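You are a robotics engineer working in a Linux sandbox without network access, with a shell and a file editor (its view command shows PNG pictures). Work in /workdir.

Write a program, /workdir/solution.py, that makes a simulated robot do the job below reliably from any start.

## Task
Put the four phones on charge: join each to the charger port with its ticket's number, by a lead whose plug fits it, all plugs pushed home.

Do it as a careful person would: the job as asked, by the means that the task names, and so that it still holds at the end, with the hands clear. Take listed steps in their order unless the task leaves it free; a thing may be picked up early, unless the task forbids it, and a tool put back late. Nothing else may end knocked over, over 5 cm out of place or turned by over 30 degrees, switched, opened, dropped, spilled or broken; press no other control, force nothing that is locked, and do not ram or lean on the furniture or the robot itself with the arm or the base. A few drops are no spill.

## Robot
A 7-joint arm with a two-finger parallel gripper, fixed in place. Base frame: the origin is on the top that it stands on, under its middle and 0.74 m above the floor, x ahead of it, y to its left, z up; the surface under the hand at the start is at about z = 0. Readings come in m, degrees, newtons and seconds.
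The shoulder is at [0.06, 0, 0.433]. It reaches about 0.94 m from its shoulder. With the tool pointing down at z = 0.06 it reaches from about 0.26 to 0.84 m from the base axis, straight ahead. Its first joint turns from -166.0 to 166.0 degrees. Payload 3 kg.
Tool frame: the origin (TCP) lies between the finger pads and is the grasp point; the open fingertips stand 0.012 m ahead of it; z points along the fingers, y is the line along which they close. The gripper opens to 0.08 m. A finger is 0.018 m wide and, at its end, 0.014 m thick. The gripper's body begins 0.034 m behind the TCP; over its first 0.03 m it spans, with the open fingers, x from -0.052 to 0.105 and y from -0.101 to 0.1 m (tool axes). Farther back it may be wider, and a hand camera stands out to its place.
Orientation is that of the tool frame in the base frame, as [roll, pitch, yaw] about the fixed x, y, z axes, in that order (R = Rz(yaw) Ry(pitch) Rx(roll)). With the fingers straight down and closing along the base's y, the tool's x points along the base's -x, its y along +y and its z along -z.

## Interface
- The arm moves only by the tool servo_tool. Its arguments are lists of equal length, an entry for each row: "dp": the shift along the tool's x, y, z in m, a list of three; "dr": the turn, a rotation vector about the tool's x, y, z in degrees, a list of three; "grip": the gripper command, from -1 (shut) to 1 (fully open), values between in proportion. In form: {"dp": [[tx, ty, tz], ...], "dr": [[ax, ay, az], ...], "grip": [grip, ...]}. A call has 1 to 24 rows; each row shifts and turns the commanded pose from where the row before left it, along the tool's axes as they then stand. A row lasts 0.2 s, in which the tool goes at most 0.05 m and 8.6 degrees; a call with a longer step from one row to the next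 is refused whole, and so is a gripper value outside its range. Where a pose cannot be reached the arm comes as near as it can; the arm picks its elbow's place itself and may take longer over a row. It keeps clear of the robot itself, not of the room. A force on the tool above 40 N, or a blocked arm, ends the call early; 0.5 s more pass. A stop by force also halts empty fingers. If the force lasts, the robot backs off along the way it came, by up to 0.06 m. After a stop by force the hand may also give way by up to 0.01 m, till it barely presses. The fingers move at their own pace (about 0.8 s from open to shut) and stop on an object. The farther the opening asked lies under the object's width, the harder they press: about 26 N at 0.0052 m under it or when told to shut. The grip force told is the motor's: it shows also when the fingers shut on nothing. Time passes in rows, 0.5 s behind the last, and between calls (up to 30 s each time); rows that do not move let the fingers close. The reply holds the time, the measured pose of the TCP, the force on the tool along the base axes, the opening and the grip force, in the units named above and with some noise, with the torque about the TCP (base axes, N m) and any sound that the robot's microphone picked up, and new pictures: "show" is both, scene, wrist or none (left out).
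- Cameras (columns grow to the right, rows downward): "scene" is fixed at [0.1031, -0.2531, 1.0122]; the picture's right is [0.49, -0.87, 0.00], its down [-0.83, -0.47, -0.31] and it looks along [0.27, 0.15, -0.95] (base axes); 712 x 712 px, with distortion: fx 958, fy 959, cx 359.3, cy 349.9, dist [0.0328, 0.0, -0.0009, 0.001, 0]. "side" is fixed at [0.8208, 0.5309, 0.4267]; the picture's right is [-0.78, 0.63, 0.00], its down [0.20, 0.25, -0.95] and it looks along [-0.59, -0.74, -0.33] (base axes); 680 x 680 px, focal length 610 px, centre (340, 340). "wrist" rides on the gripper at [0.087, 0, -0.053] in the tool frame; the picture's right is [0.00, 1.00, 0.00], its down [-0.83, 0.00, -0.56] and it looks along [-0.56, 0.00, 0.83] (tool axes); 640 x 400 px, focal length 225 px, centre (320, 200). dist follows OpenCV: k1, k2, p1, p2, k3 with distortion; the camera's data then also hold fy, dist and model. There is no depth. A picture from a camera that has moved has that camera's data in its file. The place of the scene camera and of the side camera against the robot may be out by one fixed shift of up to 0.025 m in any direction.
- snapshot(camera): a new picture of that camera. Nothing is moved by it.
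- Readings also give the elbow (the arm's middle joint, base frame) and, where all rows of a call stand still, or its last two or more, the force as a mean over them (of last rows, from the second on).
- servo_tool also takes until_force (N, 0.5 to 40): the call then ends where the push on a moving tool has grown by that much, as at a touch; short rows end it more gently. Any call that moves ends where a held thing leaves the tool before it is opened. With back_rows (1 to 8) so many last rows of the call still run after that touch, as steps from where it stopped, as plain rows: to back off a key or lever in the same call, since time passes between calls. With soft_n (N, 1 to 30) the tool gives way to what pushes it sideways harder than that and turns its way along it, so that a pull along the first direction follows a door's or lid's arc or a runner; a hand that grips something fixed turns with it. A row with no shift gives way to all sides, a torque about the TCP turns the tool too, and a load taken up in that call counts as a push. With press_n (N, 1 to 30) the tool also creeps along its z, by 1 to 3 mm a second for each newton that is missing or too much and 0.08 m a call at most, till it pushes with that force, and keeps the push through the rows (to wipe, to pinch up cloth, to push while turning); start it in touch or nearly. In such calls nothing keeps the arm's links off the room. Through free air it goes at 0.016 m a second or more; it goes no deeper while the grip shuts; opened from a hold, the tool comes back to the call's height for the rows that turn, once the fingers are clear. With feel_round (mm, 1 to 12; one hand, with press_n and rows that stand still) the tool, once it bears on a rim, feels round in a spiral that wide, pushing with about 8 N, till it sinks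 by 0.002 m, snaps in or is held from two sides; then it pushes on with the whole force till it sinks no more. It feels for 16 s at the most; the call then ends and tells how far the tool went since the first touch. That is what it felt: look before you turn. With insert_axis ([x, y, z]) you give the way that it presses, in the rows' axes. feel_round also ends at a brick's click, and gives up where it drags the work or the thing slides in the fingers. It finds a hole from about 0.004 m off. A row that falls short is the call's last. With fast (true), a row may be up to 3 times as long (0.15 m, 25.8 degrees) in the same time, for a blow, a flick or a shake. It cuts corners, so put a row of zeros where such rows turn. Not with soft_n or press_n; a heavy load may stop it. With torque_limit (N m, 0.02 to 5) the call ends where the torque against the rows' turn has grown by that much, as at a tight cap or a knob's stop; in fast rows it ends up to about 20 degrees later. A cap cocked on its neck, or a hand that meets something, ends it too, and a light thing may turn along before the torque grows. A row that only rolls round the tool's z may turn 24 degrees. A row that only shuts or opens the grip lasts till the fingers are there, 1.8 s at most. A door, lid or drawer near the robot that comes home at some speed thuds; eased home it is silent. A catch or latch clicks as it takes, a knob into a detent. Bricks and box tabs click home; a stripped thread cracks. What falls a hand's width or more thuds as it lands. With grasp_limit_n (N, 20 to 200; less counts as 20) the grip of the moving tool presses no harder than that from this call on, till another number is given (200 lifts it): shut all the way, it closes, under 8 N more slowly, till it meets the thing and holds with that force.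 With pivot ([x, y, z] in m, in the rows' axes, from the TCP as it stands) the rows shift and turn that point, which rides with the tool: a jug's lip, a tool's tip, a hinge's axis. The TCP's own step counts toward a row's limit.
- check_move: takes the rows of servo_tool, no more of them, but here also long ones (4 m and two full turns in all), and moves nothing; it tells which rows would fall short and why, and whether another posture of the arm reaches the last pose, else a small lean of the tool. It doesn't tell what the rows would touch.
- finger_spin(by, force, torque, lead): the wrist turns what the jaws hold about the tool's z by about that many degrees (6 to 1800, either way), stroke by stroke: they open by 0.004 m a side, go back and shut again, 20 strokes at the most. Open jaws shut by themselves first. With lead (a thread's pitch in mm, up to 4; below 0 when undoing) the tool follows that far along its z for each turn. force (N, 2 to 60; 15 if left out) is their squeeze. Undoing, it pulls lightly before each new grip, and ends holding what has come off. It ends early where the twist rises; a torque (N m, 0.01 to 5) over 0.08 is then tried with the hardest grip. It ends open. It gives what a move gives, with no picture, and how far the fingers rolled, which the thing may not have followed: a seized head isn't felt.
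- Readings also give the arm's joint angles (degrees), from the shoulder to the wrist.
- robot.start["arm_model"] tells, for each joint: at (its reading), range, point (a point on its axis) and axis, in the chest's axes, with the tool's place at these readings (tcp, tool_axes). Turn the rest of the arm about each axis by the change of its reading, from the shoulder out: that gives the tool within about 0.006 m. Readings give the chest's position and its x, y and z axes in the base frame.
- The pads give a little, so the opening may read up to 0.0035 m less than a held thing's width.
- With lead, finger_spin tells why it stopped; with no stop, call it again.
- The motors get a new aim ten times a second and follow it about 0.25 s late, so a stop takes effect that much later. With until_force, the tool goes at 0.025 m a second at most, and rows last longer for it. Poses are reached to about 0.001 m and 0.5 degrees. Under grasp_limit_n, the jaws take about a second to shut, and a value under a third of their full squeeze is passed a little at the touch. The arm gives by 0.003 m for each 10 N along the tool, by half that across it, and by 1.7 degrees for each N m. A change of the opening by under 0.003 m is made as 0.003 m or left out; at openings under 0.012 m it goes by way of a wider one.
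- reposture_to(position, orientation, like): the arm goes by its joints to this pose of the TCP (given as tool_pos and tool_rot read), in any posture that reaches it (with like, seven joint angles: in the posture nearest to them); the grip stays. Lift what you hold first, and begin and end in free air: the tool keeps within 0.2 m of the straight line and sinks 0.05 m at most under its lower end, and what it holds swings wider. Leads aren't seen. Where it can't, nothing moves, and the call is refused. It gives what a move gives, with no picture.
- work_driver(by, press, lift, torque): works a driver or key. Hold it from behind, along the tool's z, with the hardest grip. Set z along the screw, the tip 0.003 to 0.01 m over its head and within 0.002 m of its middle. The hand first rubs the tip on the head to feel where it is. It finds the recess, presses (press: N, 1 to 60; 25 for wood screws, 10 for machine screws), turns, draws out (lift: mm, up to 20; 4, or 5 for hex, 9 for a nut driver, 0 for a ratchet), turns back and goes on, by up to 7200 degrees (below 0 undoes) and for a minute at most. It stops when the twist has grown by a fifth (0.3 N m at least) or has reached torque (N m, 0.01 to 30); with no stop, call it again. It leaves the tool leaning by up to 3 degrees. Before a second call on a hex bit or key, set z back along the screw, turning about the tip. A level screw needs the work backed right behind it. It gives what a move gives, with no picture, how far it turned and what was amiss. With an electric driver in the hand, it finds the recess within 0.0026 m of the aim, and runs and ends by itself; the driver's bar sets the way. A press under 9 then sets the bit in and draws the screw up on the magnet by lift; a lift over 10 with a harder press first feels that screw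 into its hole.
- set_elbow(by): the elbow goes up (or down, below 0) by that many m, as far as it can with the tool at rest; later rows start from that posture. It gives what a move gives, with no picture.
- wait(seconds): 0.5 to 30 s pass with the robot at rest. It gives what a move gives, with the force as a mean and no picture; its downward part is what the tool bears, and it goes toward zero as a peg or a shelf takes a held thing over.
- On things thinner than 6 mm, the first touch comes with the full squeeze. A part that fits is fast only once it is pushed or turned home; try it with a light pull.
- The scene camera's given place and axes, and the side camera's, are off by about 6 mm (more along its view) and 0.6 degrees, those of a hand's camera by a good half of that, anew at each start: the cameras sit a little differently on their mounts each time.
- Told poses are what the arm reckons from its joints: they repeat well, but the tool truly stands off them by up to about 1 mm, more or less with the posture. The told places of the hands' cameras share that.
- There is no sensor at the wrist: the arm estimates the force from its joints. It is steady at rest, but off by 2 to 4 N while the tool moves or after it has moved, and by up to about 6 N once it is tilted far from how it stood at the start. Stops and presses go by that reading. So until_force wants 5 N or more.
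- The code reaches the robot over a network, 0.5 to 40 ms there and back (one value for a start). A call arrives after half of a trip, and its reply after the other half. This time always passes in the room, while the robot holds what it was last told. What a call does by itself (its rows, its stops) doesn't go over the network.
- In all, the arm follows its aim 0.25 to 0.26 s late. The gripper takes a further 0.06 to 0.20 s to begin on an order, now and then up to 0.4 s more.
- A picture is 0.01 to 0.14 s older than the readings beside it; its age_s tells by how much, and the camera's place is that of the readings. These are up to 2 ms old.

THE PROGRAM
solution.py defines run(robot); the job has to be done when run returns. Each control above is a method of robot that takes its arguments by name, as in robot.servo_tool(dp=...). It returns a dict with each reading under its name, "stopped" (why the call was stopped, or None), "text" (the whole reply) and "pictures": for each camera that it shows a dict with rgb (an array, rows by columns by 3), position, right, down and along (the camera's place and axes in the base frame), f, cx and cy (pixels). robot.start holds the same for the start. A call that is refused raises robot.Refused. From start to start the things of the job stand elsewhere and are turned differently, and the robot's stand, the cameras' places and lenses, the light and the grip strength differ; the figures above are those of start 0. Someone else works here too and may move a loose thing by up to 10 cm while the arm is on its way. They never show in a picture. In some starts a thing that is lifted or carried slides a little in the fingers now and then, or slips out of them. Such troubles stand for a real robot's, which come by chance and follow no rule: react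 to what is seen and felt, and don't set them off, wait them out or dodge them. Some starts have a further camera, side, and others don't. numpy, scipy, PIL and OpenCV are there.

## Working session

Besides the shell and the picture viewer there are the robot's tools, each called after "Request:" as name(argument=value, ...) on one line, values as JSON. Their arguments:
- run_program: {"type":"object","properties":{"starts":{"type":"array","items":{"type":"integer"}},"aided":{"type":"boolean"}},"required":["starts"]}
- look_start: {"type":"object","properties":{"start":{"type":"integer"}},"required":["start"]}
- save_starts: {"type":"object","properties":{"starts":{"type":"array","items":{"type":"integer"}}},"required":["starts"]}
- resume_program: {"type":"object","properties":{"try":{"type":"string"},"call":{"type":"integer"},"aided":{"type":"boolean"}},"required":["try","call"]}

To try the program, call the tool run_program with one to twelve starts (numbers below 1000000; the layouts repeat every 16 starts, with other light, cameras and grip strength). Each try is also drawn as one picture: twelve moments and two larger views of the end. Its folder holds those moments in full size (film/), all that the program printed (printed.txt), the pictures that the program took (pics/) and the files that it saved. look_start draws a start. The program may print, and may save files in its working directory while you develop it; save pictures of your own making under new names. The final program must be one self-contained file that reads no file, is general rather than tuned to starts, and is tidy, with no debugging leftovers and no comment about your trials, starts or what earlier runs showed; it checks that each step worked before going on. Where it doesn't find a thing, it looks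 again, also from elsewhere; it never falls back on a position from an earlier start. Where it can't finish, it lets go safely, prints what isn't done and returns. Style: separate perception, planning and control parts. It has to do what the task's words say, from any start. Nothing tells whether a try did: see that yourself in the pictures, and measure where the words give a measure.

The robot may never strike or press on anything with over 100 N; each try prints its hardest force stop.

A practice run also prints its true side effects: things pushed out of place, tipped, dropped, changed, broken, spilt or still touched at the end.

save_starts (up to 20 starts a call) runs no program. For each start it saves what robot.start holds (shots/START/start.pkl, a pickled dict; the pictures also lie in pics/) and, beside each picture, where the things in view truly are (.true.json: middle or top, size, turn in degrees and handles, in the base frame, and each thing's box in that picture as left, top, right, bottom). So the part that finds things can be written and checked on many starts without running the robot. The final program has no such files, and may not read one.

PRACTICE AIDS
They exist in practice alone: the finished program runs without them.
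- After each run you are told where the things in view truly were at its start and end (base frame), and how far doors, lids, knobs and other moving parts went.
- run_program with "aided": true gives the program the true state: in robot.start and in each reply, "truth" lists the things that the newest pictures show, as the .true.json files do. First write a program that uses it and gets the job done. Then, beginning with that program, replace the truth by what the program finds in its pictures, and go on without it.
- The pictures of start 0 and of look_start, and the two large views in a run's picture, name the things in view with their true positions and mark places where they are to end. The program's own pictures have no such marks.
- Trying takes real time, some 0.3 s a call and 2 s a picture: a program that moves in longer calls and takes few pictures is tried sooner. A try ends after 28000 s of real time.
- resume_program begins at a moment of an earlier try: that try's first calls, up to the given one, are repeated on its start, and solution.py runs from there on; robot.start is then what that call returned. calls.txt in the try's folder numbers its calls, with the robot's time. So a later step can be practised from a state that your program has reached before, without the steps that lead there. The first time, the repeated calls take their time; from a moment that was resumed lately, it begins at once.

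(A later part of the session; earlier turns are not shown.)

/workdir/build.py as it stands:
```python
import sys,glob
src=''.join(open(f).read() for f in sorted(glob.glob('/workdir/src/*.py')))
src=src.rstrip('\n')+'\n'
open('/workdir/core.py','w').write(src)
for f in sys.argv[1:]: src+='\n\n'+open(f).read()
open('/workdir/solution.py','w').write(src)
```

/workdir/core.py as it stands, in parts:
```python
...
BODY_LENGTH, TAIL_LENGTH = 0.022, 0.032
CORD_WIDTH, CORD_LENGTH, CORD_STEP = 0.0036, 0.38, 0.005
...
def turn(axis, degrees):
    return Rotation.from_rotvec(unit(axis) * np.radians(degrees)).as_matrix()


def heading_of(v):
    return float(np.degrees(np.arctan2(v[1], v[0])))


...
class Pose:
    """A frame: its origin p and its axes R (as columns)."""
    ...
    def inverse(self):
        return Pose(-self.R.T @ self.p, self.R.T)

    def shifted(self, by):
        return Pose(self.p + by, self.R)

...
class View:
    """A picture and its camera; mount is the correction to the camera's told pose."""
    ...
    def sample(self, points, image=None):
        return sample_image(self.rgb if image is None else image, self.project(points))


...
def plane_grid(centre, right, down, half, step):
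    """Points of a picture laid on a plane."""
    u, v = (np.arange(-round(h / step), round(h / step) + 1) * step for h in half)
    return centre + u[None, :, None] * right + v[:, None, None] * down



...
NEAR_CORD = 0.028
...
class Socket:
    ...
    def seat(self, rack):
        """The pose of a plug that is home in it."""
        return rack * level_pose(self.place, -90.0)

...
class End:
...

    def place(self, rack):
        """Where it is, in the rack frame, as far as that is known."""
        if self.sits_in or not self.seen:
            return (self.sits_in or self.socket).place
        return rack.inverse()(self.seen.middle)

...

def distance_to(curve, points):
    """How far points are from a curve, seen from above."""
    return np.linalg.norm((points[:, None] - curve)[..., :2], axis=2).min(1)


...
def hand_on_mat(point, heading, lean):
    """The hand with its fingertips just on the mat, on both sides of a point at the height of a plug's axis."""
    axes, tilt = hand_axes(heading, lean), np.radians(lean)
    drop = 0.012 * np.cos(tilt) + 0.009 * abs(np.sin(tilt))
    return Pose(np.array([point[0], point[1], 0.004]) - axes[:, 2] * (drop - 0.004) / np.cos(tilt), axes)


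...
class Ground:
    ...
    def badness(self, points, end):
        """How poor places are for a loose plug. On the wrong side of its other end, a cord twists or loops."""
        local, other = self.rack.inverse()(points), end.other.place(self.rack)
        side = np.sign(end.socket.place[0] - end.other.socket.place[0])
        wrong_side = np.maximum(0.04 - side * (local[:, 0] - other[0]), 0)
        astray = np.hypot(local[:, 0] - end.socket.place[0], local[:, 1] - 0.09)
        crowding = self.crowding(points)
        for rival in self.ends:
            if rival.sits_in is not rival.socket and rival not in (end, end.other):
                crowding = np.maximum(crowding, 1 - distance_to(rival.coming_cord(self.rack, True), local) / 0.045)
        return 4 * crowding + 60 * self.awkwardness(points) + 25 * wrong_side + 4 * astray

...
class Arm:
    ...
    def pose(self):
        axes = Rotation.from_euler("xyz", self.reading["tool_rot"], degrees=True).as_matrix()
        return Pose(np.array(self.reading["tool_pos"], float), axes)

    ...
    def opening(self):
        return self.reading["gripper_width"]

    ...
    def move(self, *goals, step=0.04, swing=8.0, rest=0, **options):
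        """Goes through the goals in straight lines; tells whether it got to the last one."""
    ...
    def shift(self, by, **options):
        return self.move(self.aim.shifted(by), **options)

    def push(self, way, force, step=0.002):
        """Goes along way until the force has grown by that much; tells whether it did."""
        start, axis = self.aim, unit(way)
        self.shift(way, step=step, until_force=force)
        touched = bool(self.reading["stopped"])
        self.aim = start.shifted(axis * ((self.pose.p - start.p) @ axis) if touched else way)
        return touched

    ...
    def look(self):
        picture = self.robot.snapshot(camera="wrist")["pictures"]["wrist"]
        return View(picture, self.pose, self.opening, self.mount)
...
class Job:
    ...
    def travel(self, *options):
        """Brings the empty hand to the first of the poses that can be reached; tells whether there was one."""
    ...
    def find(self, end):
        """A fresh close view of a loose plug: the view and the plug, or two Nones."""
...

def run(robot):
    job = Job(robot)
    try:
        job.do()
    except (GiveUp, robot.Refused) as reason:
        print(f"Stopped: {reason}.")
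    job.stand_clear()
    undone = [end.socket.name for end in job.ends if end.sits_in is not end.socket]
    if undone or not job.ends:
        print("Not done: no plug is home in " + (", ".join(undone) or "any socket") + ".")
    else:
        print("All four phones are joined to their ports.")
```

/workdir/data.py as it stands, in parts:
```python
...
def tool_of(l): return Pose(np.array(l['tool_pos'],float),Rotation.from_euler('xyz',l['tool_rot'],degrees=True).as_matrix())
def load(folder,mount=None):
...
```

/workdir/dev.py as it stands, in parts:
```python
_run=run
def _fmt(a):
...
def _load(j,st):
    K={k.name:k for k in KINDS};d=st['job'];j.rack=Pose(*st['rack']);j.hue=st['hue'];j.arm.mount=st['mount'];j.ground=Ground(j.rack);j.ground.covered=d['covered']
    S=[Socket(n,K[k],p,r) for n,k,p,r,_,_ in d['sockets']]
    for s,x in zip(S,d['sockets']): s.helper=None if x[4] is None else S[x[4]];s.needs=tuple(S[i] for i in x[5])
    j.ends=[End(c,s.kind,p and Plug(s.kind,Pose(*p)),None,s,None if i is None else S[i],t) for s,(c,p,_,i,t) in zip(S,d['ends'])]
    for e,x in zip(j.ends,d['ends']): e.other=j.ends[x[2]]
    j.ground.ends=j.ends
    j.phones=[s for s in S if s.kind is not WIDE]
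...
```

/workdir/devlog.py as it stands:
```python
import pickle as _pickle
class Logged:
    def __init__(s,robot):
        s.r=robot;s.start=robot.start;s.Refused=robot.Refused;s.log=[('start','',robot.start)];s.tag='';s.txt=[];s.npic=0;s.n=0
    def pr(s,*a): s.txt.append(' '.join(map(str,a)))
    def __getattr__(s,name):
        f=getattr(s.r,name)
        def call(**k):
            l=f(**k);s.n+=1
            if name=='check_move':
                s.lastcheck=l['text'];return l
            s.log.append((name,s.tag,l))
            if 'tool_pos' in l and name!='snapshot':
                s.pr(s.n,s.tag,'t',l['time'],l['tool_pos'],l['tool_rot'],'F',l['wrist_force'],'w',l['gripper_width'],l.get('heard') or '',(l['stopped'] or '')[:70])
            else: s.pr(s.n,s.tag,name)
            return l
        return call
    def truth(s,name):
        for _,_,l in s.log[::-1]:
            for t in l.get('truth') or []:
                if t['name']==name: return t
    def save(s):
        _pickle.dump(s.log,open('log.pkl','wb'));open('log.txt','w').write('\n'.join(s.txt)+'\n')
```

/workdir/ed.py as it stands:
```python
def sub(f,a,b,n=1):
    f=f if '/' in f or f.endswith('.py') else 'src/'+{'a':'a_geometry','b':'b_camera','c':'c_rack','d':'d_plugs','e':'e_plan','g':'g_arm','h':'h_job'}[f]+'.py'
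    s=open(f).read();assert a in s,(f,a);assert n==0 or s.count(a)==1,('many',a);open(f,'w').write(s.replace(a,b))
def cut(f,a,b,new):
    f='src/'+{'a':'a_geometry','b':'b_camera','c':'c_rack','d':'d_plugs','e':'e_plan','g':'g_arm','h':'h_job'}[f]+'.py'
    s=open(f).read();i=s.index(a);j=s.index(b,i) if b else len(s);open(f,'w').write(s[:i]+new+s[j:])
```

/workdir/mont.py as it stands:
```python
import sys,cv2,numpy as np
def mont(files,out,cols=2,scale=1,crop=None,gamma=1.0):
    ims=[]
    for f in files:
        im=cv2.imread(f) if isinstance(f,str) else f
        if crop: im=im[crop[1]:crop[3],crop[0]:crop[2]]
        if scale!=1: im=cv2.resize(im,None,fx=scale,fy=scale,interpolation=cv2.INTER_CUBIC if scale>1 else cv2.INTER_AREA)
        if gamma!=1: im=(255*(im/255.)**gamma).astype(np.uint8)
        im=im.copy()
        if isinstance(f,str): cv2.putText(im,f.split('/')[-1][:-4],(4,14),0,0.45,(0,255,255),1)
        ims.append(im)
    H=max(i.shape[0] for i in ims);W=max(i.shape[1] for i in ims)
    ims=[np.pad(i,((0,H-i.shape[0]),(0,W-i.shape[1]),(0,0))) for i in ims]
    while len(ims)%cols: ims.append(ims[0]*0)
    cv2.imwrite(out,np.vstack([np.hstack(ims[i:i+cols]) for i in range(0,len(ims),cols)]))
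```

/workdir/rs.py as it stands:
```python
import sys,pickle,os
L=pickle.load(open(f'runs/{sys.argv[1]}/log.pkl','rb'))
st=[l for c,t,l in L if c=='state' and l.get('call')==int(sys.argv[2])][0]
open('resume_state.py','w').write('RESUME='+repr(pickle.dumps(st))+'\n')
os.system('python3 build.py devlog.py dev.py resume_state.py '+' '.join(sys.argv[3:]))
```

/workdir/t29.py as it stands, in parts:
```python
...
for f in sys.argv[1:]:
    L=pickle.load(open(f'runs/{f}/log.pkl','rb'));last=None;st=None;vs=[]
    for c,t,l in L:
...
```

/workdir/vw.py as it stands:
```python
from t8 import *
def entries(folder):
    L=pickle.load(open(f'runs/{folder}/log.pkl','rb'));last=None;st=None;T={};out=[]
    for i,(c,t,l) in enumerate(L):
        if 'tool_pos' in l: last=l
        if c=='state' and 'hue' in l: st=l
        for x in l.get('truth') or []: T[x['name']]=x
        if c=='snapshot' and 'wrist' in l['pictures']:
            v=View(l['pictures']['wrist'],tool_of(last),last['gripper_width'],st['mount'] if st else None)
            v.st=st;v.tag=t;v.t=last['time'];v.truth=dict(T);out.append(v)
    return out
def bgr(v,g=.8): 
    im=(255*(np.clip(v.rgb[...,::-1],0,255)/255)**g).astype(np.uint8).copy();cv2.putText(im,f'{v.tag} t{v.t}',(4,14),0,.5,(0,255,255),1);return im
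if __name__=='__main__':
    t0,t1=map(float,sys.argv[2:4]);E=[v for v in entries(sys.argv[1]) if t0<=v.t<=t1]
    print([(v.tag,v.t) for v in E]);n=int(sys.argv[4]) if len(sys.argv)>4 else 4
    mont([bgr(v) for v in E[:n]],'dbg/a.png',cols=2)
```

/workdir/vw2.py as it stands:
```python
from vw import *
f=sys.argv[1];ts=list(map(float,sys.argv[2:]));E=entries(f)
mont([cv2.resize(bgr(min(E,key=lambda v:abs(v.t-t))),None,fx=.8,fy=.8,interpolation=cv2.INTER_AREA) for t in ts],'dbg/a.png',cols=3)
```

```bash
cd /workdir; OMP_NUM_THREADS=1 python3 sm.py 016_start{67,69,70,75,76,78} 2>&1 | sed 's/\[\([0-9]*\), -[0-9]*\]/\1/g; s/take\[/[/g; s/,q0/ /g' | cut -c1-200
```

```text
== 016_start67
 roll_for [phone 2] = -38.0000
32 t18 wide14: (0.4064, 0.2042 -88 .97) [8,h-88,at -16]=0.0006 in=True
59 t60 wide6: (0.6615, 0.0898 -56 .96) [8,h-98,at -34M]=None
69 t78 wide6: (0.661, 0.0899 -57 .97) TOW [6,h-56,along 6]=0.0000
86 t97 wide6: (0.5218, 0.1499 -60 .98) [8,h-60,at -16]=0.0009 in=True
113 t128 wide10: (0.3016, 0.2286 -112 .98) [8,h-112,at -34]=-0.0001 in=True untwist
141 t166 flat10: PARK(round,12) (0.2528, 0.188 -115 .95) [8,h-115,at -16]=0.0010 LAY_DOWN
158 t194 wide12: (0.3034, 0.1643 -115 .97) [8,h-115,at -16]=0.0012 in=True
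185 t225 flat10: (0.2491, 0.249 -110 .98) [8,h-110,at -16]=0.0011 in=True
209 t263 flat10: out in=True untwist
238 t300 flat14: (0.47, 0.1852 -116 .85) TOW [6,h-78,along 16]=0.0001
258 t330 flat14: (0.5133, 0.1648 -156 .94) [8,h-128,at -24M]=0.0000 LAY_DOWN
278 t355 flat14: (0.578, 0.1508 -100 .95) [8,h-100,at -16]=0.0007 in=True
305 t384 round12: (0.2661, 0.1617 -124 .91) [8,h-110,at -16]=0.0011 in=True
329 t420 round6: untwist (0.7077, 0.1212 -53 .96) [8,h-67,at -16]=0.0009 in=True review=True
== 016_start69
 roll_for [phone 2] = -22.0000
47 t66 wide14: (0.438, 0.0686 -118 .97) [8,h-118,at -16]=0.0013 in=True
74 t105 wide11: (0.3135, -0.0182 -92 .95) [8,h-92,at -16]=0.0008 in=True
101 t142 wide7: (0.5841, -0.0023 -65 .98) [8,h-65,at -16]=0.0010 in=True
130 t181 round7: PARK(flat,14) (0.4981, 0.0011 -91 .94) TOW [6,h-42,along 30]=0.0000 !!SOUND(153 tow pop) untwist review=False
166 t225 wide14: (0.3918, 0.0235 -99 .94) TOW [6,h-96,along 2]=0.0003
186 t246 wide14: (0.3517, 0.014 -102 .94) !!FORCE(194 touch_mat) [8,h-102,at -16]=0.0010 in=True
213 t276 round7: (0.6336, 0.022 -53 .98) [8,h-53,at -16]=0.0010 in=True untwist
241 t319 wide11: (0.302, 0.0403 -91 .98) [8,h-119,at -16]=0.0009 in=True
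268 t363 flat11: PARK(round,11) (0.2568, -0.0193 -89 .92) [8,h-117,at -16]=0.0009 LAY_DOWN
291 t394 flat11: untwist (0.2479, 0.0441 -111 .99) [8,h-111,at -16]=0.0009 in=True
316 t429 flat11: out in=True untwist
338 t462 flat14: (0.3403, 0.0533 -174 .95) [8,h-174,at -16]=0.0008 in=True
362 t505 round11: (0.3063, -0.0061 -76 .87) !!FORCE(369 touch_mat) [8,h-76,at -5M]=0.0006 LAY_DOWN
379 t527 round11: (0.3305, 0.0717 -92 .88) [8,h-92,at -34]=0.0000 in=True untwist review=False
423 t573 flat11: out LAY_DOWN
435 t588 flat11: out LAY_DOWN
447 t604 flat11: (0.2439, -0.0515 -104 .81) [20,h-118,at -35]=None
471 t622 flat11: untwist (0.2414, -0.0537 -103 .79) TOW [6,h-128,along 6]=None
489 t644 flat11: untwist (0.243, -0.0531 -102 .79) TOW [6,h-123,along 4]=None
506 t666 flat11: untwist (0.2421, -0.0535 -104 .78) TOW !!FORCE(518 touch_mat) [6,h-134,along 8]=None
523 t686 flat11: untwist (0.2423, -0.0538 -102 .79) TOW [6,h-135,along 10]=None
540 t708 flat11: untwist (0.2419, -0.0535 -103 .81) TOW [6,h-139,along 12]=None
562 t731 flat11: untwist (0.2424, -0.0543 -102 .77) TOW [6,h-136,along 14]=None
584 t754 flat11: untwist (0.242, -0.0526 -103 .80) TOW [6,h-132,along 22]=0.0000 !!SOUND(603 tow pop) untwist review=True
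613 t785 flat11: (0.2779, 0.0084 -112 .98) [8,h-112,at -16]=0.0011 in=True
639 t819 flat14: (0.6393, 0.0377 1 .95) [8,h-13,at -16]=0.0010 LAY_DOWN
657 t842 flat14: (0.6428, 0.0313 -60 .97) FLATTEN
670 t859 flat14: (0.6471, 0.0318 -49 .97) [8,h-49,at -16]=0.0007 LAY_DOWN
688 t881 flat14: (0.6424, 0.0342 -67 .97) FLATTEN
699 t896 round11: (0.3554, -0.0113 -136 .93) [32,h-108,at -19]=0.0011 in=True
723 t923 flat14: (0.6403, 0.0325 -64 .97) [8,h-64,at -16]=0.0012 LAY_DOWN
741 t946 flat14: (0.634, 0.0322 -74 .97) FLATTEN
754 t961 flat14: (0.6391, 0.03 -63 .97) [8,h-63,at -16]=0.0008 LAY_DOWN
772 t983 flat14: (0.6345, 0.0326 -74 .97) FLATTEN !!FORCE(783 flatten)
783 t995 flat14: (0.633, 0.0318 -70 .97) [8,h-70,at -16]=0.0008 LAY_DOWN
801 t1016 flat14: (0.634, 0.0317 -74 .97) FLATTEN
814 t1033 flat14: (0.6396, 0.0289 -64 .96) [8,h-64,at -16]=0.0008 LAY_DOWN
832 t1055 flat14: (0.6343, 0.0323 -74 .97) FLATTEN
843 t1069 flat14: (0.6319, 0.0314 -71 .97) [8,h-71,at -16]=0.0012 LAY_DOWN review=True
== 016_start70
 roll_for [phone 2] = -38.0000
35 t30 wide12: (0.3442, 0.1841 -91 .98) [8,h-91,at -16]=0.0009 in=True
63 t64 wide14: (0.4022, 0.2062 -125 .98) [8,h-125,at -16]=0.0005 in=True
90 t102 wide10: (0.2136, 0.2489 -74 .99) [20,h-74,at -17]=0.0009 in=True
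117 t142 flat10: (0.1638, 0.2296 -147 .98) [8,h-175,at -34M]=0.0000 LAY_DOWN
134 t176 flat10: (0.3439, 0.2679 -119 .99) [8,h-119,at -16]=0.0010 in=True
160 t208 flat10: out in=True
181 t235 round12: (0.2872, 0.1855 -89 .93) [8,h-89,at -16]=0.0008 in=True untwist
209 t276 flat14: PARK(wide,7) (0.5451, 0.1903 -61 .99) [8,h-61,at -16]=0.0012 LAY_DOWN
226 t305 flat14: (0.4491, 0.172 -134 .97) [8,h-134,at -16]=0.0011 in=True
253 t337 wide7: (0.5425, 0.1325 -98 .96) [8,h-98,at -16]=0.0007 in=True
277 t375 round7: (0.6018, 0.2285 -67 .98) [8,h-67,at -16]=0.0010 in=True review=True
== 016_start75
 roll_for [phone 2] = -38.0000
32 t18 wide11: (0.4043, 0.1942 -108 .98) [8,h-108,at -16]=0.0010 in=True
59 t60 wide14: (0.4666, 0.1615 -96 .96) [20,h-96,at -17]=0.0010 in=True
86 t98 wide7: (0.5961, 0.2292 -85 .98) [8,h-85,at -16]=0.0009 in=True
113 t140 round7: PARK(flat,14) (0.5221, 0.155 -83 .97) [8,h-83,at -16]=0.0008 LAY_DOWN
130 t170 round7: (0.6499, 0.2319 -38 .97) [8,h-38,at -16]=0.0013 in=True
157 t201 wide11: (0.2541, 0.2449 -97 .99) [8,h-97,at -16]=0.0011 in=True
184 t240 flat11: PARK(round,11) (0.3464, 0.2097 -76 .81) [8,h-76,at -16]=0.0011 LAY_DOWN
201 t269 flat11: (0.2005, 0.2481 -149 .99) [32,h-149,at -19]=0.0007 in=True
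225 t303 flat11: out in=True untwist
251 t335 round11: (0.2988, 0.1908 -98 .96) [8,h-98,at -16]=0.0011 in=True
275 t374 flat14: untwist (0.5564, 0.1645 -62 .97) [8,h-62,at -16]=0.0011 in=True review=True
== 016_start76
 roll_for [phone 2] = -38.0000
35 t30 wide11: (0.3445, -0.155 -134 .97) [8,h-134,at -16]=0.0009 in=True
62 t64 wide14: (0.3812, -0.2277 -120 .96) [20,h-120,at -17]=0.0011 in=True
89 t102 wide11: (0.2518, -0.0892 -141 .98) [8,h-141,at -16]=0.0008 in=True untwist
117 t147 flat11: (0.2172, -0.0472 -171 .98) [32,h-171,at -19]=0.0009 roll -6.0 in=True
143 t187 flat11: out in=True
173 t224 round11: (0.3027, -0.1158 -138 .93) [8,h-138,at -16]=0.0013 in=True untwist
201 t263 wide8: (0.4965, -0.3062 -166 .98) [8,h-166,at -16]=0.0009 in=True
230 t301 flat14: (0.43, -0.2558 -122 .96) !!FORCE(238 touch_mat) [8,h-122,at -16]=0.0012 in=True
254 t334 round8: (0.5066, -0.3592 -111 .98) [8,h-111,at -16]=0.0010 in=True review=True
== 016_start78
 roll_for [phone 2] = -22.0000
29 t18 wide14: (0.4318, -0.2116 -136 .97) [8,h-136,at -16]=0.0010 in=True
58 t59 wide6: (0.5446, -0.432 -169 .95) [8,h-169,at -16]=0.0009 in=True
85 t97 wide10: (0.3628, -0.1274 -133 .98) [8,h-133,at -16]=0.0007 in=True
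114 t138 wide11: (0.2889, -0.1533 -136 .96) [8,h-136,at -16]=0.0012 in=True
141 t177 round11: (0.2503, -0.1128 -137 .96) [8,h-137,at -16]=0.0010 in=True
168 t215 flat10: (0.3195, -0.0898 -174 .99) [8,h-174,at -16]=0.0009 in=True
192 t252 flat10: out in=True
213 t277 flat14: (0.4707, -0.2522 -135 .95) [8,h-135,at -34]=0.0000 in=True
237 t312 round6: (0.5517, -0.483 -108 .98) [8,h-122,at -16]=0.0010 in=True review=True
```

```bash
cd /workdir && grep -n "review\|<< find_\|<< read" runs/016_start69/log.txt | cut -c1-110 | sed -n 1,60p | grep -v " t [0-9]" | tr '\n' ' '; OMP_NUM_THREADS=1 python3 vw2.py 016_start69 185 194 562 566 570 573 822 845 862
```

```text
3:<< find_rack  = None 13:<< read_rack  = [[phone 3,phone 1,phone 4,phone 2],[port 3,port 1,port 4,port 2]] 30:<< find_leads  = [End(round,[7, -5]),End(flat,[14, -6]),End(round,[11, -4]),End(flat,[11, -12])] 147:157 review snapshot 149:160 review snapshot 151:163 review snapshot 153:166 review snapshot 154:<< review  = False 409:407 review snapshot 411:410 review snapshot 413:413 review snapshot 415:416 review snapshot 417:419 review snapshot 419:423 review snapshot 420:<< review  = False 608:610 review snapshot 610:613 review snapshot 611:<< review  = True 891:864 review snapshot 893:867 review snapshot 895:870 review snapshot 896:<< review  = True 
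```

View /workdir/dbg/a.png

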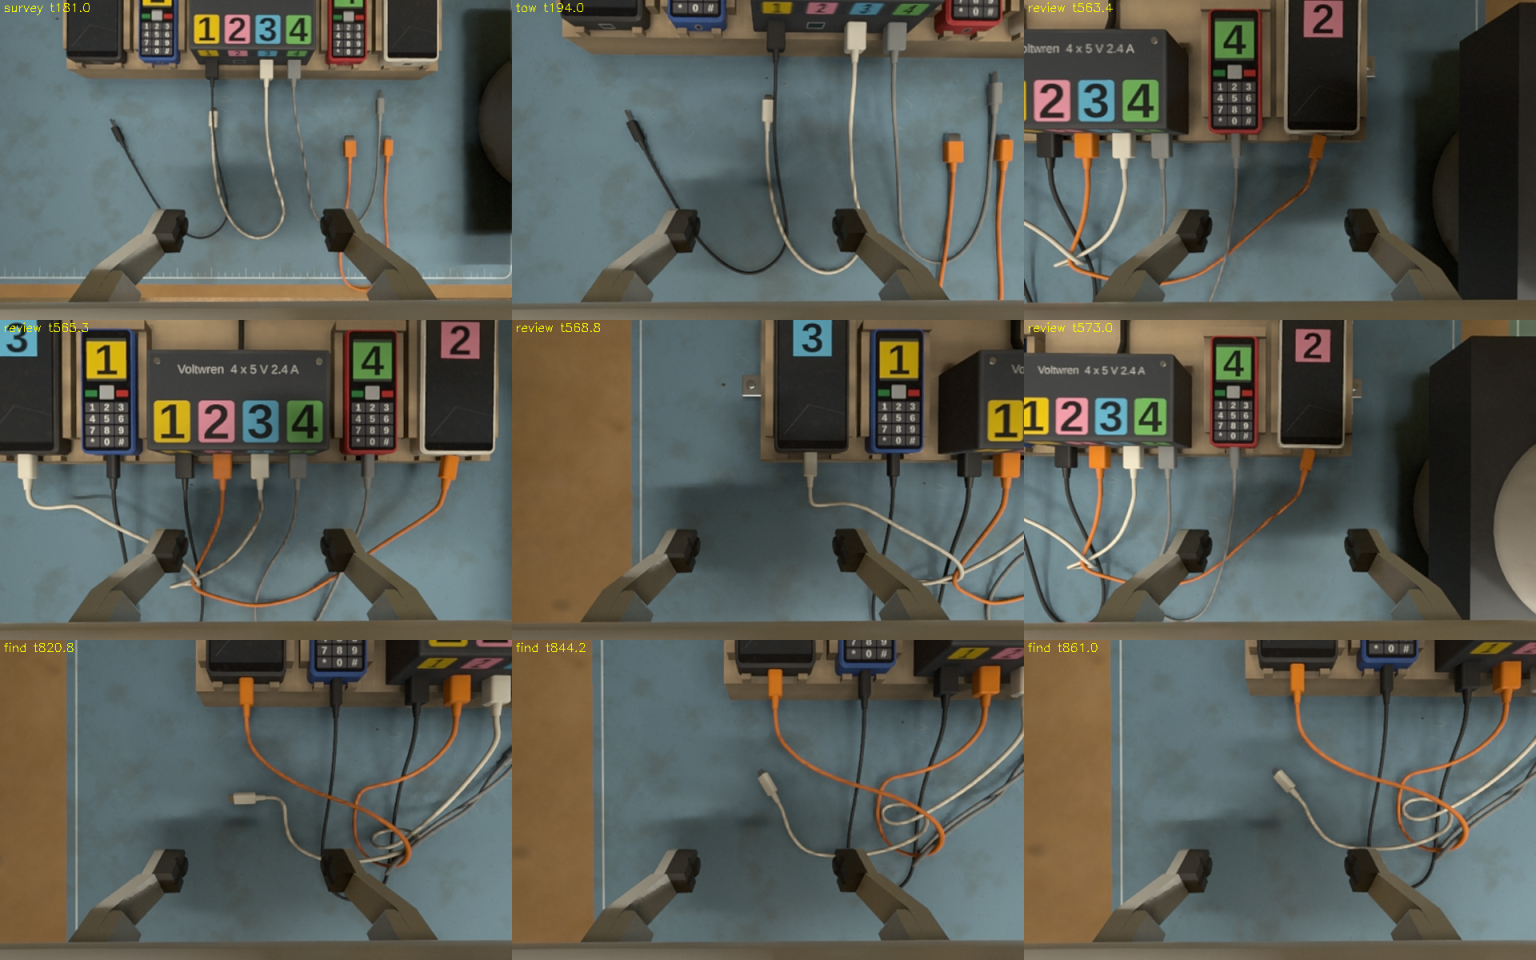

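```bash
cd /workdir && cat > tp.py <<'EOF'
import sys,pickle,numpy as np
L=pickle.load(open(f'runs/{sys.argv[1]}/log.pkl','rb'));name=sys.argv[2];t0,t1=float(sys.argv[3]),float(sys.argv[4]);t=0;last=None
for c,tag,l in L:
    t=l.get('time',t)
    for x in l.get('truth') or []:
        if x['name'].startswith(name) and t0<=t<=t1:
            k=(x['centre'],x.get('yaw'),x.get('tilt'),x.get('foot_top_z'))
            if last is None or np.abs(np.subtract(k[0],last[0])).max()>.0015 or abs(k[1]-last[1])>2: print(t,tag,*k);last=k
EOF
python3 tp.py 016_start69 'orange flat' 425 780; echo; python3 tp.py 016_start69 'white flat' 840 900; sed -n '/call 670 /,/call 688 /p' runs/016_start69/log.txt | grep -v "^##" | cut -c1-150; sed -n '/call 130 /,/call 166 /p' runs/016_start69/log.txt | grep -v "^##\|review" | cut -c1-150
```

```text
426.0 plug_in [0.637, -0.053, 0.035] -180.0 90 [0.031, 0.039]
435.0 draw_out [0.637, -0.023, 0.034] 180.0 91 [0.03, 0.038]
439.3 carry [0.242, 0.008, 0.059] 180.0 91 [0.055, 0.063]
440.2 carry [0.242, -0.016, 0.057] 180.0 91 [0.053, 0.061]
441.8 plug_in [0.246, -0.041, 0.034] 180.0 91 [0.03, 0.039]
443.8 plug_in [0.246, -0.046, 0.034] -180.0 91 [0.03, 0.038]
444.7 plug_in [0.243, -0.043, 0.034] -180.0 91 [0.03, 0.038]
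446.7 plug_in [0.243, -0.049, 0.035] -180.0 90 [0.031, 0.039]
448.5 plug_in [0.243, -0.053, 0.035] -180.0 90 [0.031, 0.039]
491.7 carry [0.243, -0.053, 0.035] 180.0 90 [0.031, 0.039]
519.1 lay_down [0.247, -0.051, 0.036] 166.0 87 [0.031, 0.04]
612.6 take [0.247, -0.051, 0.033] 169.0 96 [0.027, 0.039]
622.3 take [0.246, -0.052, 0.036] 169.0 88 [0.031, 0.04]
776.3 tow [0.279, 0.011, 0.006] 155.0 81 [-0.001, 0.014]
777.3 tow [0.278, 0.01, 0.004] 158.0 90 [0.0, 0.008]

840.5 lay_down [0.642, 0.032, 0.006] 23.0 89 [-0.002, 0.013]
842.4 lay_down [0.642, 0.032, 0.006] 33.0 87 [-0.002, 0.014]
852.8 flatten [0.645, 0.034, 0.006] 31.0 90 [-0.001, 0.013]
853.9 flatten [0.648, 0.035, 0.006] -150.0 90 [-0.001, 0.013]
855.0 flatten [0.65, 0.037, 0.005] -150.0 90 [-0.002, 0.012]
856.1 flatten [0.653, 0.038, 0.004] -150.0 90 [0.0, 0.009]
858.8 flatten [0.646, 0.033, 0.006] 46.0 86 [-0.002, 0.015]
871.7 advance [0.636, 0.045, 0.046] 45.0 86 [0.038, 0.055]
873.7 lay_down [0.644, 0.051, 0.051] 5.0 86 [0.043, 0.06]
874.8 touch_mat [0.644, 0.036, 0.014] 5.0 86 [0.005, 0.022]
878.2 touch_mat [0.644, 0.036, 0.006] 5.0 86 [-0.002, 0.015]
879.2 lay_down [0.642, 0.036, 0.007] 26.0 87 [-0.002, 0.015]
881.1 lay_down [0.642, 0.035, 0.006] 29.0 86 [-0.002, 0.015]
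890.6 flatten [0.642, 0.035, 0.005] 24.0 90 [-0.002, 0.012]
891.8 flatten [0.639, 0.034, 0.005] 24.0 90 [-0.001, 0.01]
892.9 flatten [0.637, 0.032, 0.004] 27.0 90 [0.0, 0.008]
895.7 flatten [0.64, 0.033, 0.006] 31.0 87 [-0.002, 0.014]
>> advance [End(flat,[14, -6])] call 670 t 858.8
672 find t 861.0 [0.6533, 0.0898, 0.096] [179.8, -34.0, -89.9] F [0.9, 1.7, -1.1] w 0.0798  
673 find snapshot
<< find  = [mat,Plug(flat,[0.6471, 0.0318, 0.004],-49,q0.97)]
676 take t 864.7 [0.6447, 0.0353, 0.0431] [-180.0, -8.0, -49.3] F [1.2, 0.1, -0.2] w 0.0192  
677 touch_mat t 865.6 [0.6444, 0.0351, 0.0195] [179.9, -8.0, -49.4] F [1.3, 0.4, -0.7] w 0.0192  
678 touch_mat t 868.8 [0.6449, 0.0352, 0.0137] [-180.0, -8.0, -49.4] F [1.1, 1.1, 0.7] w 0.0192  stopped in row 13: the force on the tool changed by a
<< touch_mat  = 0.0006
679 take t 869.5 [0.6447, 0.035, 0.0145] [-180.0, -8.0, -49.4] F [1.2, 1.0, -0.2] w 0.0192  
680 take t 870.4 [0.6447, 0.035, 0.0144] [-180.0, -8.0, -49.4] F [1.1, 1.0, -0.3] w 0.0088  
<< take [End(flat,[14, -6]),Grip(lean 8,h-49,at -16,cost 0.4),0.0010] = 0.0007
681 advance t 871.7 [0.634, 0.0466, 0.0545] [179.9, -8.1, -49.4] F [1.1, 1.9, -0.8] w 0.0088  
>> lay_down [End(flat,[14, -6]),P[14.1, -0.0, 11.9]] call 681 t 871.7
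683 lay_down t 873.7 [0.6444, 0.0529, 0.0595] [-179.7, -8.1, -89.8] F [1.2, 1.1, -0.5] w 0.0088  
684 touch_mat t 874.8 [0.6443, 0.0386, 0.0219] [-179.6, -8.1, -90.2] F [1.3, 0.0, -1.0] w 0.0088  
685 touch_mat t 878.2 [0.6446, 0.0385, 0.0144] [-179.7, -8.1, -90.2] F [0.9, 1.2, 1.1] w 0.0088  stopped in row 15: the force on the tool changed by a
<< touch_mat  = -0.0007
686 lay_down t 879.2 [0.6446, 0.0385, 0.0143] [-179.7, -8.1, -90.2] F [1.2, 1.1, 0.1] w 0.0188  
688 lay_down t 881.1 [0.6443, 0.0377, 0.2095] [-179.7, -8.1, -90.2] F [2.1, 0.3, -1.1] w 0.0188  
>> advance [End(flat,[14, -6])] call 688 t 881.1
>> advance [End(round,[7, -5])] call 130 t 181.0
>> park [End(flat,[14, -6])] call 130 t 181.0
132 find t 190.1 [0.4886, 0.0817, 0.0971] [-180.0, -34.2, -89.8] F [1.8, 2.3, -2.4] w 0.0796  
133 find snapshot
<< find  = [mat,Plug(flat,[0.4981, 0.0011, 0.004],-91,q0.94)]
>> tow [End(flat,[14, -6]),Plug(flat,[0.4981, 0.0011, 0.004],-91,q0.94)] call 133 t 190.1
135 tow t 194.0 [0.4985, 0.0899, 0.0972] [179.6, -33.8, -89.5] F [1.2, 1.0, -2.3] w 0.0796  
136 tow snapshot
138 tow t 195.9 [0.4889, 0.1492, 0.0977] [-179.9, -33.6, -89.9] F [2.2, 2.1, -2.2] w 0.0796  
139 tow snapshot
141 tow t 197.8 [0.4602, 0.2001, 0.0975] [180.0, -34.2, -89.9] F [2.8, 0.8, -1.7] w 0.0796  
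142 tow snapshot
144 take t 200.8 [0.4599, 0.1579, 0.0428] [179.9, -5.8, -42.5] F [1.2, 0.6, -1.2] w 0.0136  
145 touch_mat t 201.7 [0.4597, 0.1586, 0.0188] [179.9, -5.8, -42.5] F [2.2, -0.1, -1.0] w 0.0136  
146 touch_mat t 204.7 [0.4598, 0.1588, 0.0133] [180.0, -5.8, -42.5] F [1.8, 0.4, -0.2] w 0.0136  stopped in row 13: the force on the tool changed by a
<< touch_mat  = 0.0004
147 take t 205.5 [0.4598, 0.1587, 0.0133] [179.9, -5.8, -42.5] F [2.0, 0.7, -0.4] w 0.0136  
148 take t 206.4 [0.4597, 0.1587, 0.0133] [179.9, -6.3, -42.5] F [1.9, 0.3, -0.2] w 0.002  
<< take [End(flat,[14, -6]),Grip(lean 6,h-42,along 30,cost 3.0),0.0005] = 0.0000
150 tow t 210.4 [0.3007, 0.0389, 0.0215] [-179.8, -6.2, -42.4] F [4.8, 1.9, 5.6] w 0.002  
151 tow t 211.8 [0.3007, 0.0388, 0.0216] [-180.0, -6.2, -42.4] F [2.8, 0.5, -1.0] w 0.016  
153 tow t 215.2 [0.3001, 0.0392, 0.2091] [-180.0, -6.1, -42.4] F [1.1, 1.3, -1.6] w 0.016 pop 
154 untwist t 219.1 [0.4804, 0.0355, 0.2604] [-179.9, -10.3, -89.9] F [1.0, 0.2, -1.6] w 0.016  
<< untwist  = None
>> advance [End(wide,[14, -6])] call 166 t 224.9
```

```bash
cd /workdir && cat > x9.py <<'EOF'
def experiment(job):
    r,arm=job.robot,job.arm
    end=job.ends[3];name='orange flat plug'
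    def tr(tag):
        arm.look();t=r.truth(name);print(tag,arm.reading['time'],t['centre'],'yaw',t['yaw'],t['foot_top_z'],'z',arm.reading['tool_pos'][2],arm.reading['stopped'] and arm.reading['stopped'][:60])
    for mode in ('hold','yaw+','yaw-'):
        mat,plug=job.find(end);tr(mode)
        if r.truth(name)['foot_top_z'][1]<0.0095: break
        h=heading_of(plug.pose.R[:,0]);across=plug.pose.R[:,1]
        hand=hand_on_mat(plug.middle-across*0.007,h,0.0)
        arm.gap=0.0
        job.travel(hand.shifted(Z*0.02))
        arm.push(-Z*0.016,5.5,step=0.001)
        for k in range(5):
            if arm.pose.p[2]<0.0205: break
            arm.move(arm.aim.shifted(across*0.006),step=0.002,press_n=5)
            arm.aim=arm.pose
        tr('wiped')
        if mode=='hold': r.wait(seconds=12)
        else:
            c=arm.pose.p-across*0.005;s=1 if mode=='yaw+' else -1
            R=turn(Z,s*50);arm.move(Pose(c+R@(arm.pose.p-c),R@arm.pose.R),swing=4,press_n=5);arm.aim=arm.pose
        tr('pinned')
        arm.shift(Z*0.03);tr('up')
EOF
python3 rs.py 014_start54 194 x9.py
```

```text
(no output)
```

Request:
resume_program(try="014_start54", call=194, aided=true)

```text
start 54: the program ran to its end; ended at 317 s after 54 calls; force stops 0; side effects: none; picture: runs/017_start54/film.png
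truly, at the start (base frame, m): black charging lead middle [0.52, 0.319, 0.004]; black wide plug middle [0.545, 0.19, 0.005], turned -153.0 degrees; black round plug middle [0.597, 0.229, 0.004], turned -161.0 degrees; white charging lead middle [0.495, 0.286, 0.003]; white wide plug middle [0.402, 0.205, 0.004], turned 146.0 degrees; white flat plug middle [0.448, 0.174, 0.004], turned 145.0 degrees; grey charging lead middle [0.318, 0.304, 0.002]; grey wide plug middle [0.344, 0.184, 0.004], turned 179.0 degrees; grey round plug middle [0.288, 0.183, 0.004], turned 179.0 degrees; orange charging lead middle [0.153, 0.356, 0.002]; orange wide plug middle [0.213, 0.248, 0.004], turned -164.0 degrees; orange flat plug middle [0.159, 0.234, 0.004], turned -164.0 degrees; blue customer phone middle [0.508, 0.029, 0.035], turned 180.0 degrees; black customer phone middle [0.587, 0.016, 0.035], turned 180.0 degrees
truly, at the end (base frame, m): black charging lead middle [0.519, 0.318, 0.003]; black wide plug middle [0.545, 0.19, 0.004], turned -151.0 degrees; black round plug middle [0.597, 0.229, 0.004], turned -160.0 degrees; white charging lead middle [0.438, 0.238, 0.01]; white wide plug middle [0.373, 0.097, 0.039], turned 180.0 degrees; white flat plug middle [0.45, 0.172, 0.004], turned 133.0 degrees; grey charging lead middle [0.342, 0.247, 0.009]; grey wide plug middle [0.339, 0.097, 0.039], turned 180.0 degrees; grey round plug middle [0.287, 0.182, 0.004], turned -174.0 degrees; orange charging lead middle [0.43, 0.222, 0.013]; orange wide plug middle [0.407, 0.096, 0.039], turned 0.0 degrees; orange flat plug middle [0.311, 0.242, 0.004], turned -84.0 degrees; red customer phone middle [0.272, 0.029, 0.035], turned 180.0 degrees; white customer phone middle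 [0.193, 0.016, 0.035], turned 180.0 degrees; blue customer phone middle [0.508, 0.029, 0.035], turned 180.0 degrees; black customer phone middle [0.587, 0.016, 0.035], turned 180.0 degrees
hold 246.4 [0.317, 0.24, 0.006] yaw -50.0 [0.0, 0.012] z 0.0975 None
wiped 257.4 [0.322, 0.232, 0.004] yaw 124.0 [0.0, 0.008] z 0.0199 None
pinned 257.4 [0.322, 0.232, 0.004] yaw 124.0 [0.0, 0.008] z 0.0199 None
up 271.1 [0.317, 0.238, 0.006] yaw -53.0 [0.0, 0.012] z 0.0496 None
yaw+ 274.0 [0.317, 0.238, 0.006] yaw -53.0 [0.0, 0.012] z 0.0974 None
wiped 286.6 [0.322, 0.23, 0.004] yaw 122.0 [0.0, 0.008] z 0.0197 None
pinned 289.8 [0.322, 0.233, 0.004] yaw 151.0 [0.0, 0.008] z 0.0197 None
up 290.5 [0.318, 0.233, 0.006] yaw 135.0 [-0.001, 0.013] z 0.0478 None
yaw- 298.2 [0.315, 0.235, 0.006] yaw -51.0 [0.0, 0.012] z 0.0972 None
wiped 310.5 [0.32, 0.227, 0.004] yaw 126.0 [0.0, 0.008] z 0.0196 None
pinned 313.6 [0.318, 0.228, 0.004] yaw 99.0 [0.0, 0.008] z 0.0196 None
up 314.3 [0.314, 0.238, 0.006] yaw -69.0 [-0.001, 0.013] z 0.0483 None
Not done: no plug is home in the phone with ticket 2, the phone with ticket 4, the phone with ticket 3, port 1, the phone with ticket 1.
```

```bash
cd /workdir && python3 - <<'EOF'
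from ed import *
cut('e','    def place(self, rack):','def distance_to','''    def pose(self, rack):
        """Where it is, as far as that is known."""
        return self.seen.pose if self.seen and not self.sits_in else (self.sits_in or self.socket).seat(rack)

    def place(self, rack):
        """The middle of its body, in the rack frame."""
        return rack.inverse()(self.pose(rack)(-X * BODY_LENGTH / 2))

    def coming_cord(self, rack, both=False):
        """Points where the cord may lie once this plug, or both, are home."""
        here, there = self.socket.seat(rack), self.other.socket.seat(rack) if both else self.other.pose(rack)
        return np.vstack([bow(here, there, sag) for sag in ((0.08, 0.28) if both or self.other.sits_in else (0.04,))])

    def threats(self, ends, rack):
        """For the loose plugs of other leads, from 0 to 1, how surely its coming cord will cover them."""
        cord, body = self.coming_cord(rack), [-X * 0.008, -X * 0.025]
        return {end: max(1 - distance_to(cord, end.seen.pose(body)).min() / NEAR_CORD, 0)
                for end in ends if end.seen and not end.sits_in and end not in (self, self.other)}


def bow(first, last, sag):
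    """The curve of a cord between two plugs; it leaves them along their axes, turned toward each other by sag."""
    start, stop = first(-X * TAIL_LENGTH), last(-X * TAIL_LENGTH)
    share, reach = np.linspace(0, 1, 61)[:, None], np.linspace(0, 0.3, 61)[:, None, None]
    bows = ((1 - share) ** 3 * start + share ** 3 * stop
            + 3 * share * (1 - share) ** 2 * (start - reach * first.R[:, 0] + sag * (stop - start))
            + 3 * share ** 2 * (1 - share) * (stop - reach * last.R[:, 0] - sag * (stop - start)))
    lengths = np.linalg.norm(np.diff(bows, axis=1), axis=2).sum(1)
    return bows[np.argmin(np.abs(lengths - 0.96 * CORD_LENGTH))]


''')
sub('e','distance_to(rival.coming_cord(self.rack, True), local)','distance_to(rival.coming_cord(self.rack, True), points)')
EOF
python3 build.py; cat > t33.py <<'EOF'
import sys,pickle
from core import *
from mont import mont
from t7 import tool_of
exec(open('dev.py').read().split('def run(robot)')[0].replace('_run=run',''))
class J: pass
ims=[]
for f in sys.argv[1:]:
    L=pickle.load(open(f'runs/{f}/log.pkl','rb'));last=None
    for c,t,l in L:
        if 'tool_pos' in l:last=l
        if c=='state' and t=='advance': st=l
        if c=='snapshot' and t=='survey' and len(ims)<16:
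            j=J();j.arm=J();_load(j,st);e=j.ends[st['end']]
            v=View(l['pictures']['wrist'],tool_of(last),last['gripper_width'],st['mount'])
            g=j.rack(plane_grid(np.array([0.0,0.12,0.01]),-X,Y,(0.28,0.13),0.0015));im=np.ascontiguousarray(v.sample(g)[...,::-1].astype(np.uint8))
            for p in j.rack.inverse()(e.coming_cord(j.rack)): cv2.circle(im,(int((0.28-p[0])/.0015),int((p[1]+.01)/.0015)),1,(0,255,0),-1)
            cv2.putText(im,f[-2:]+' '+_fmt(e),(2,12),0,.4,(0,255,255),1);ims.append(im)
mont(ims,'dbg/a.png',cols=4)
EOF
OMP_NUM_THREADS=1 python3 t33.py 016_start69 016_start75 016_start78
```

```text
(no output)
```

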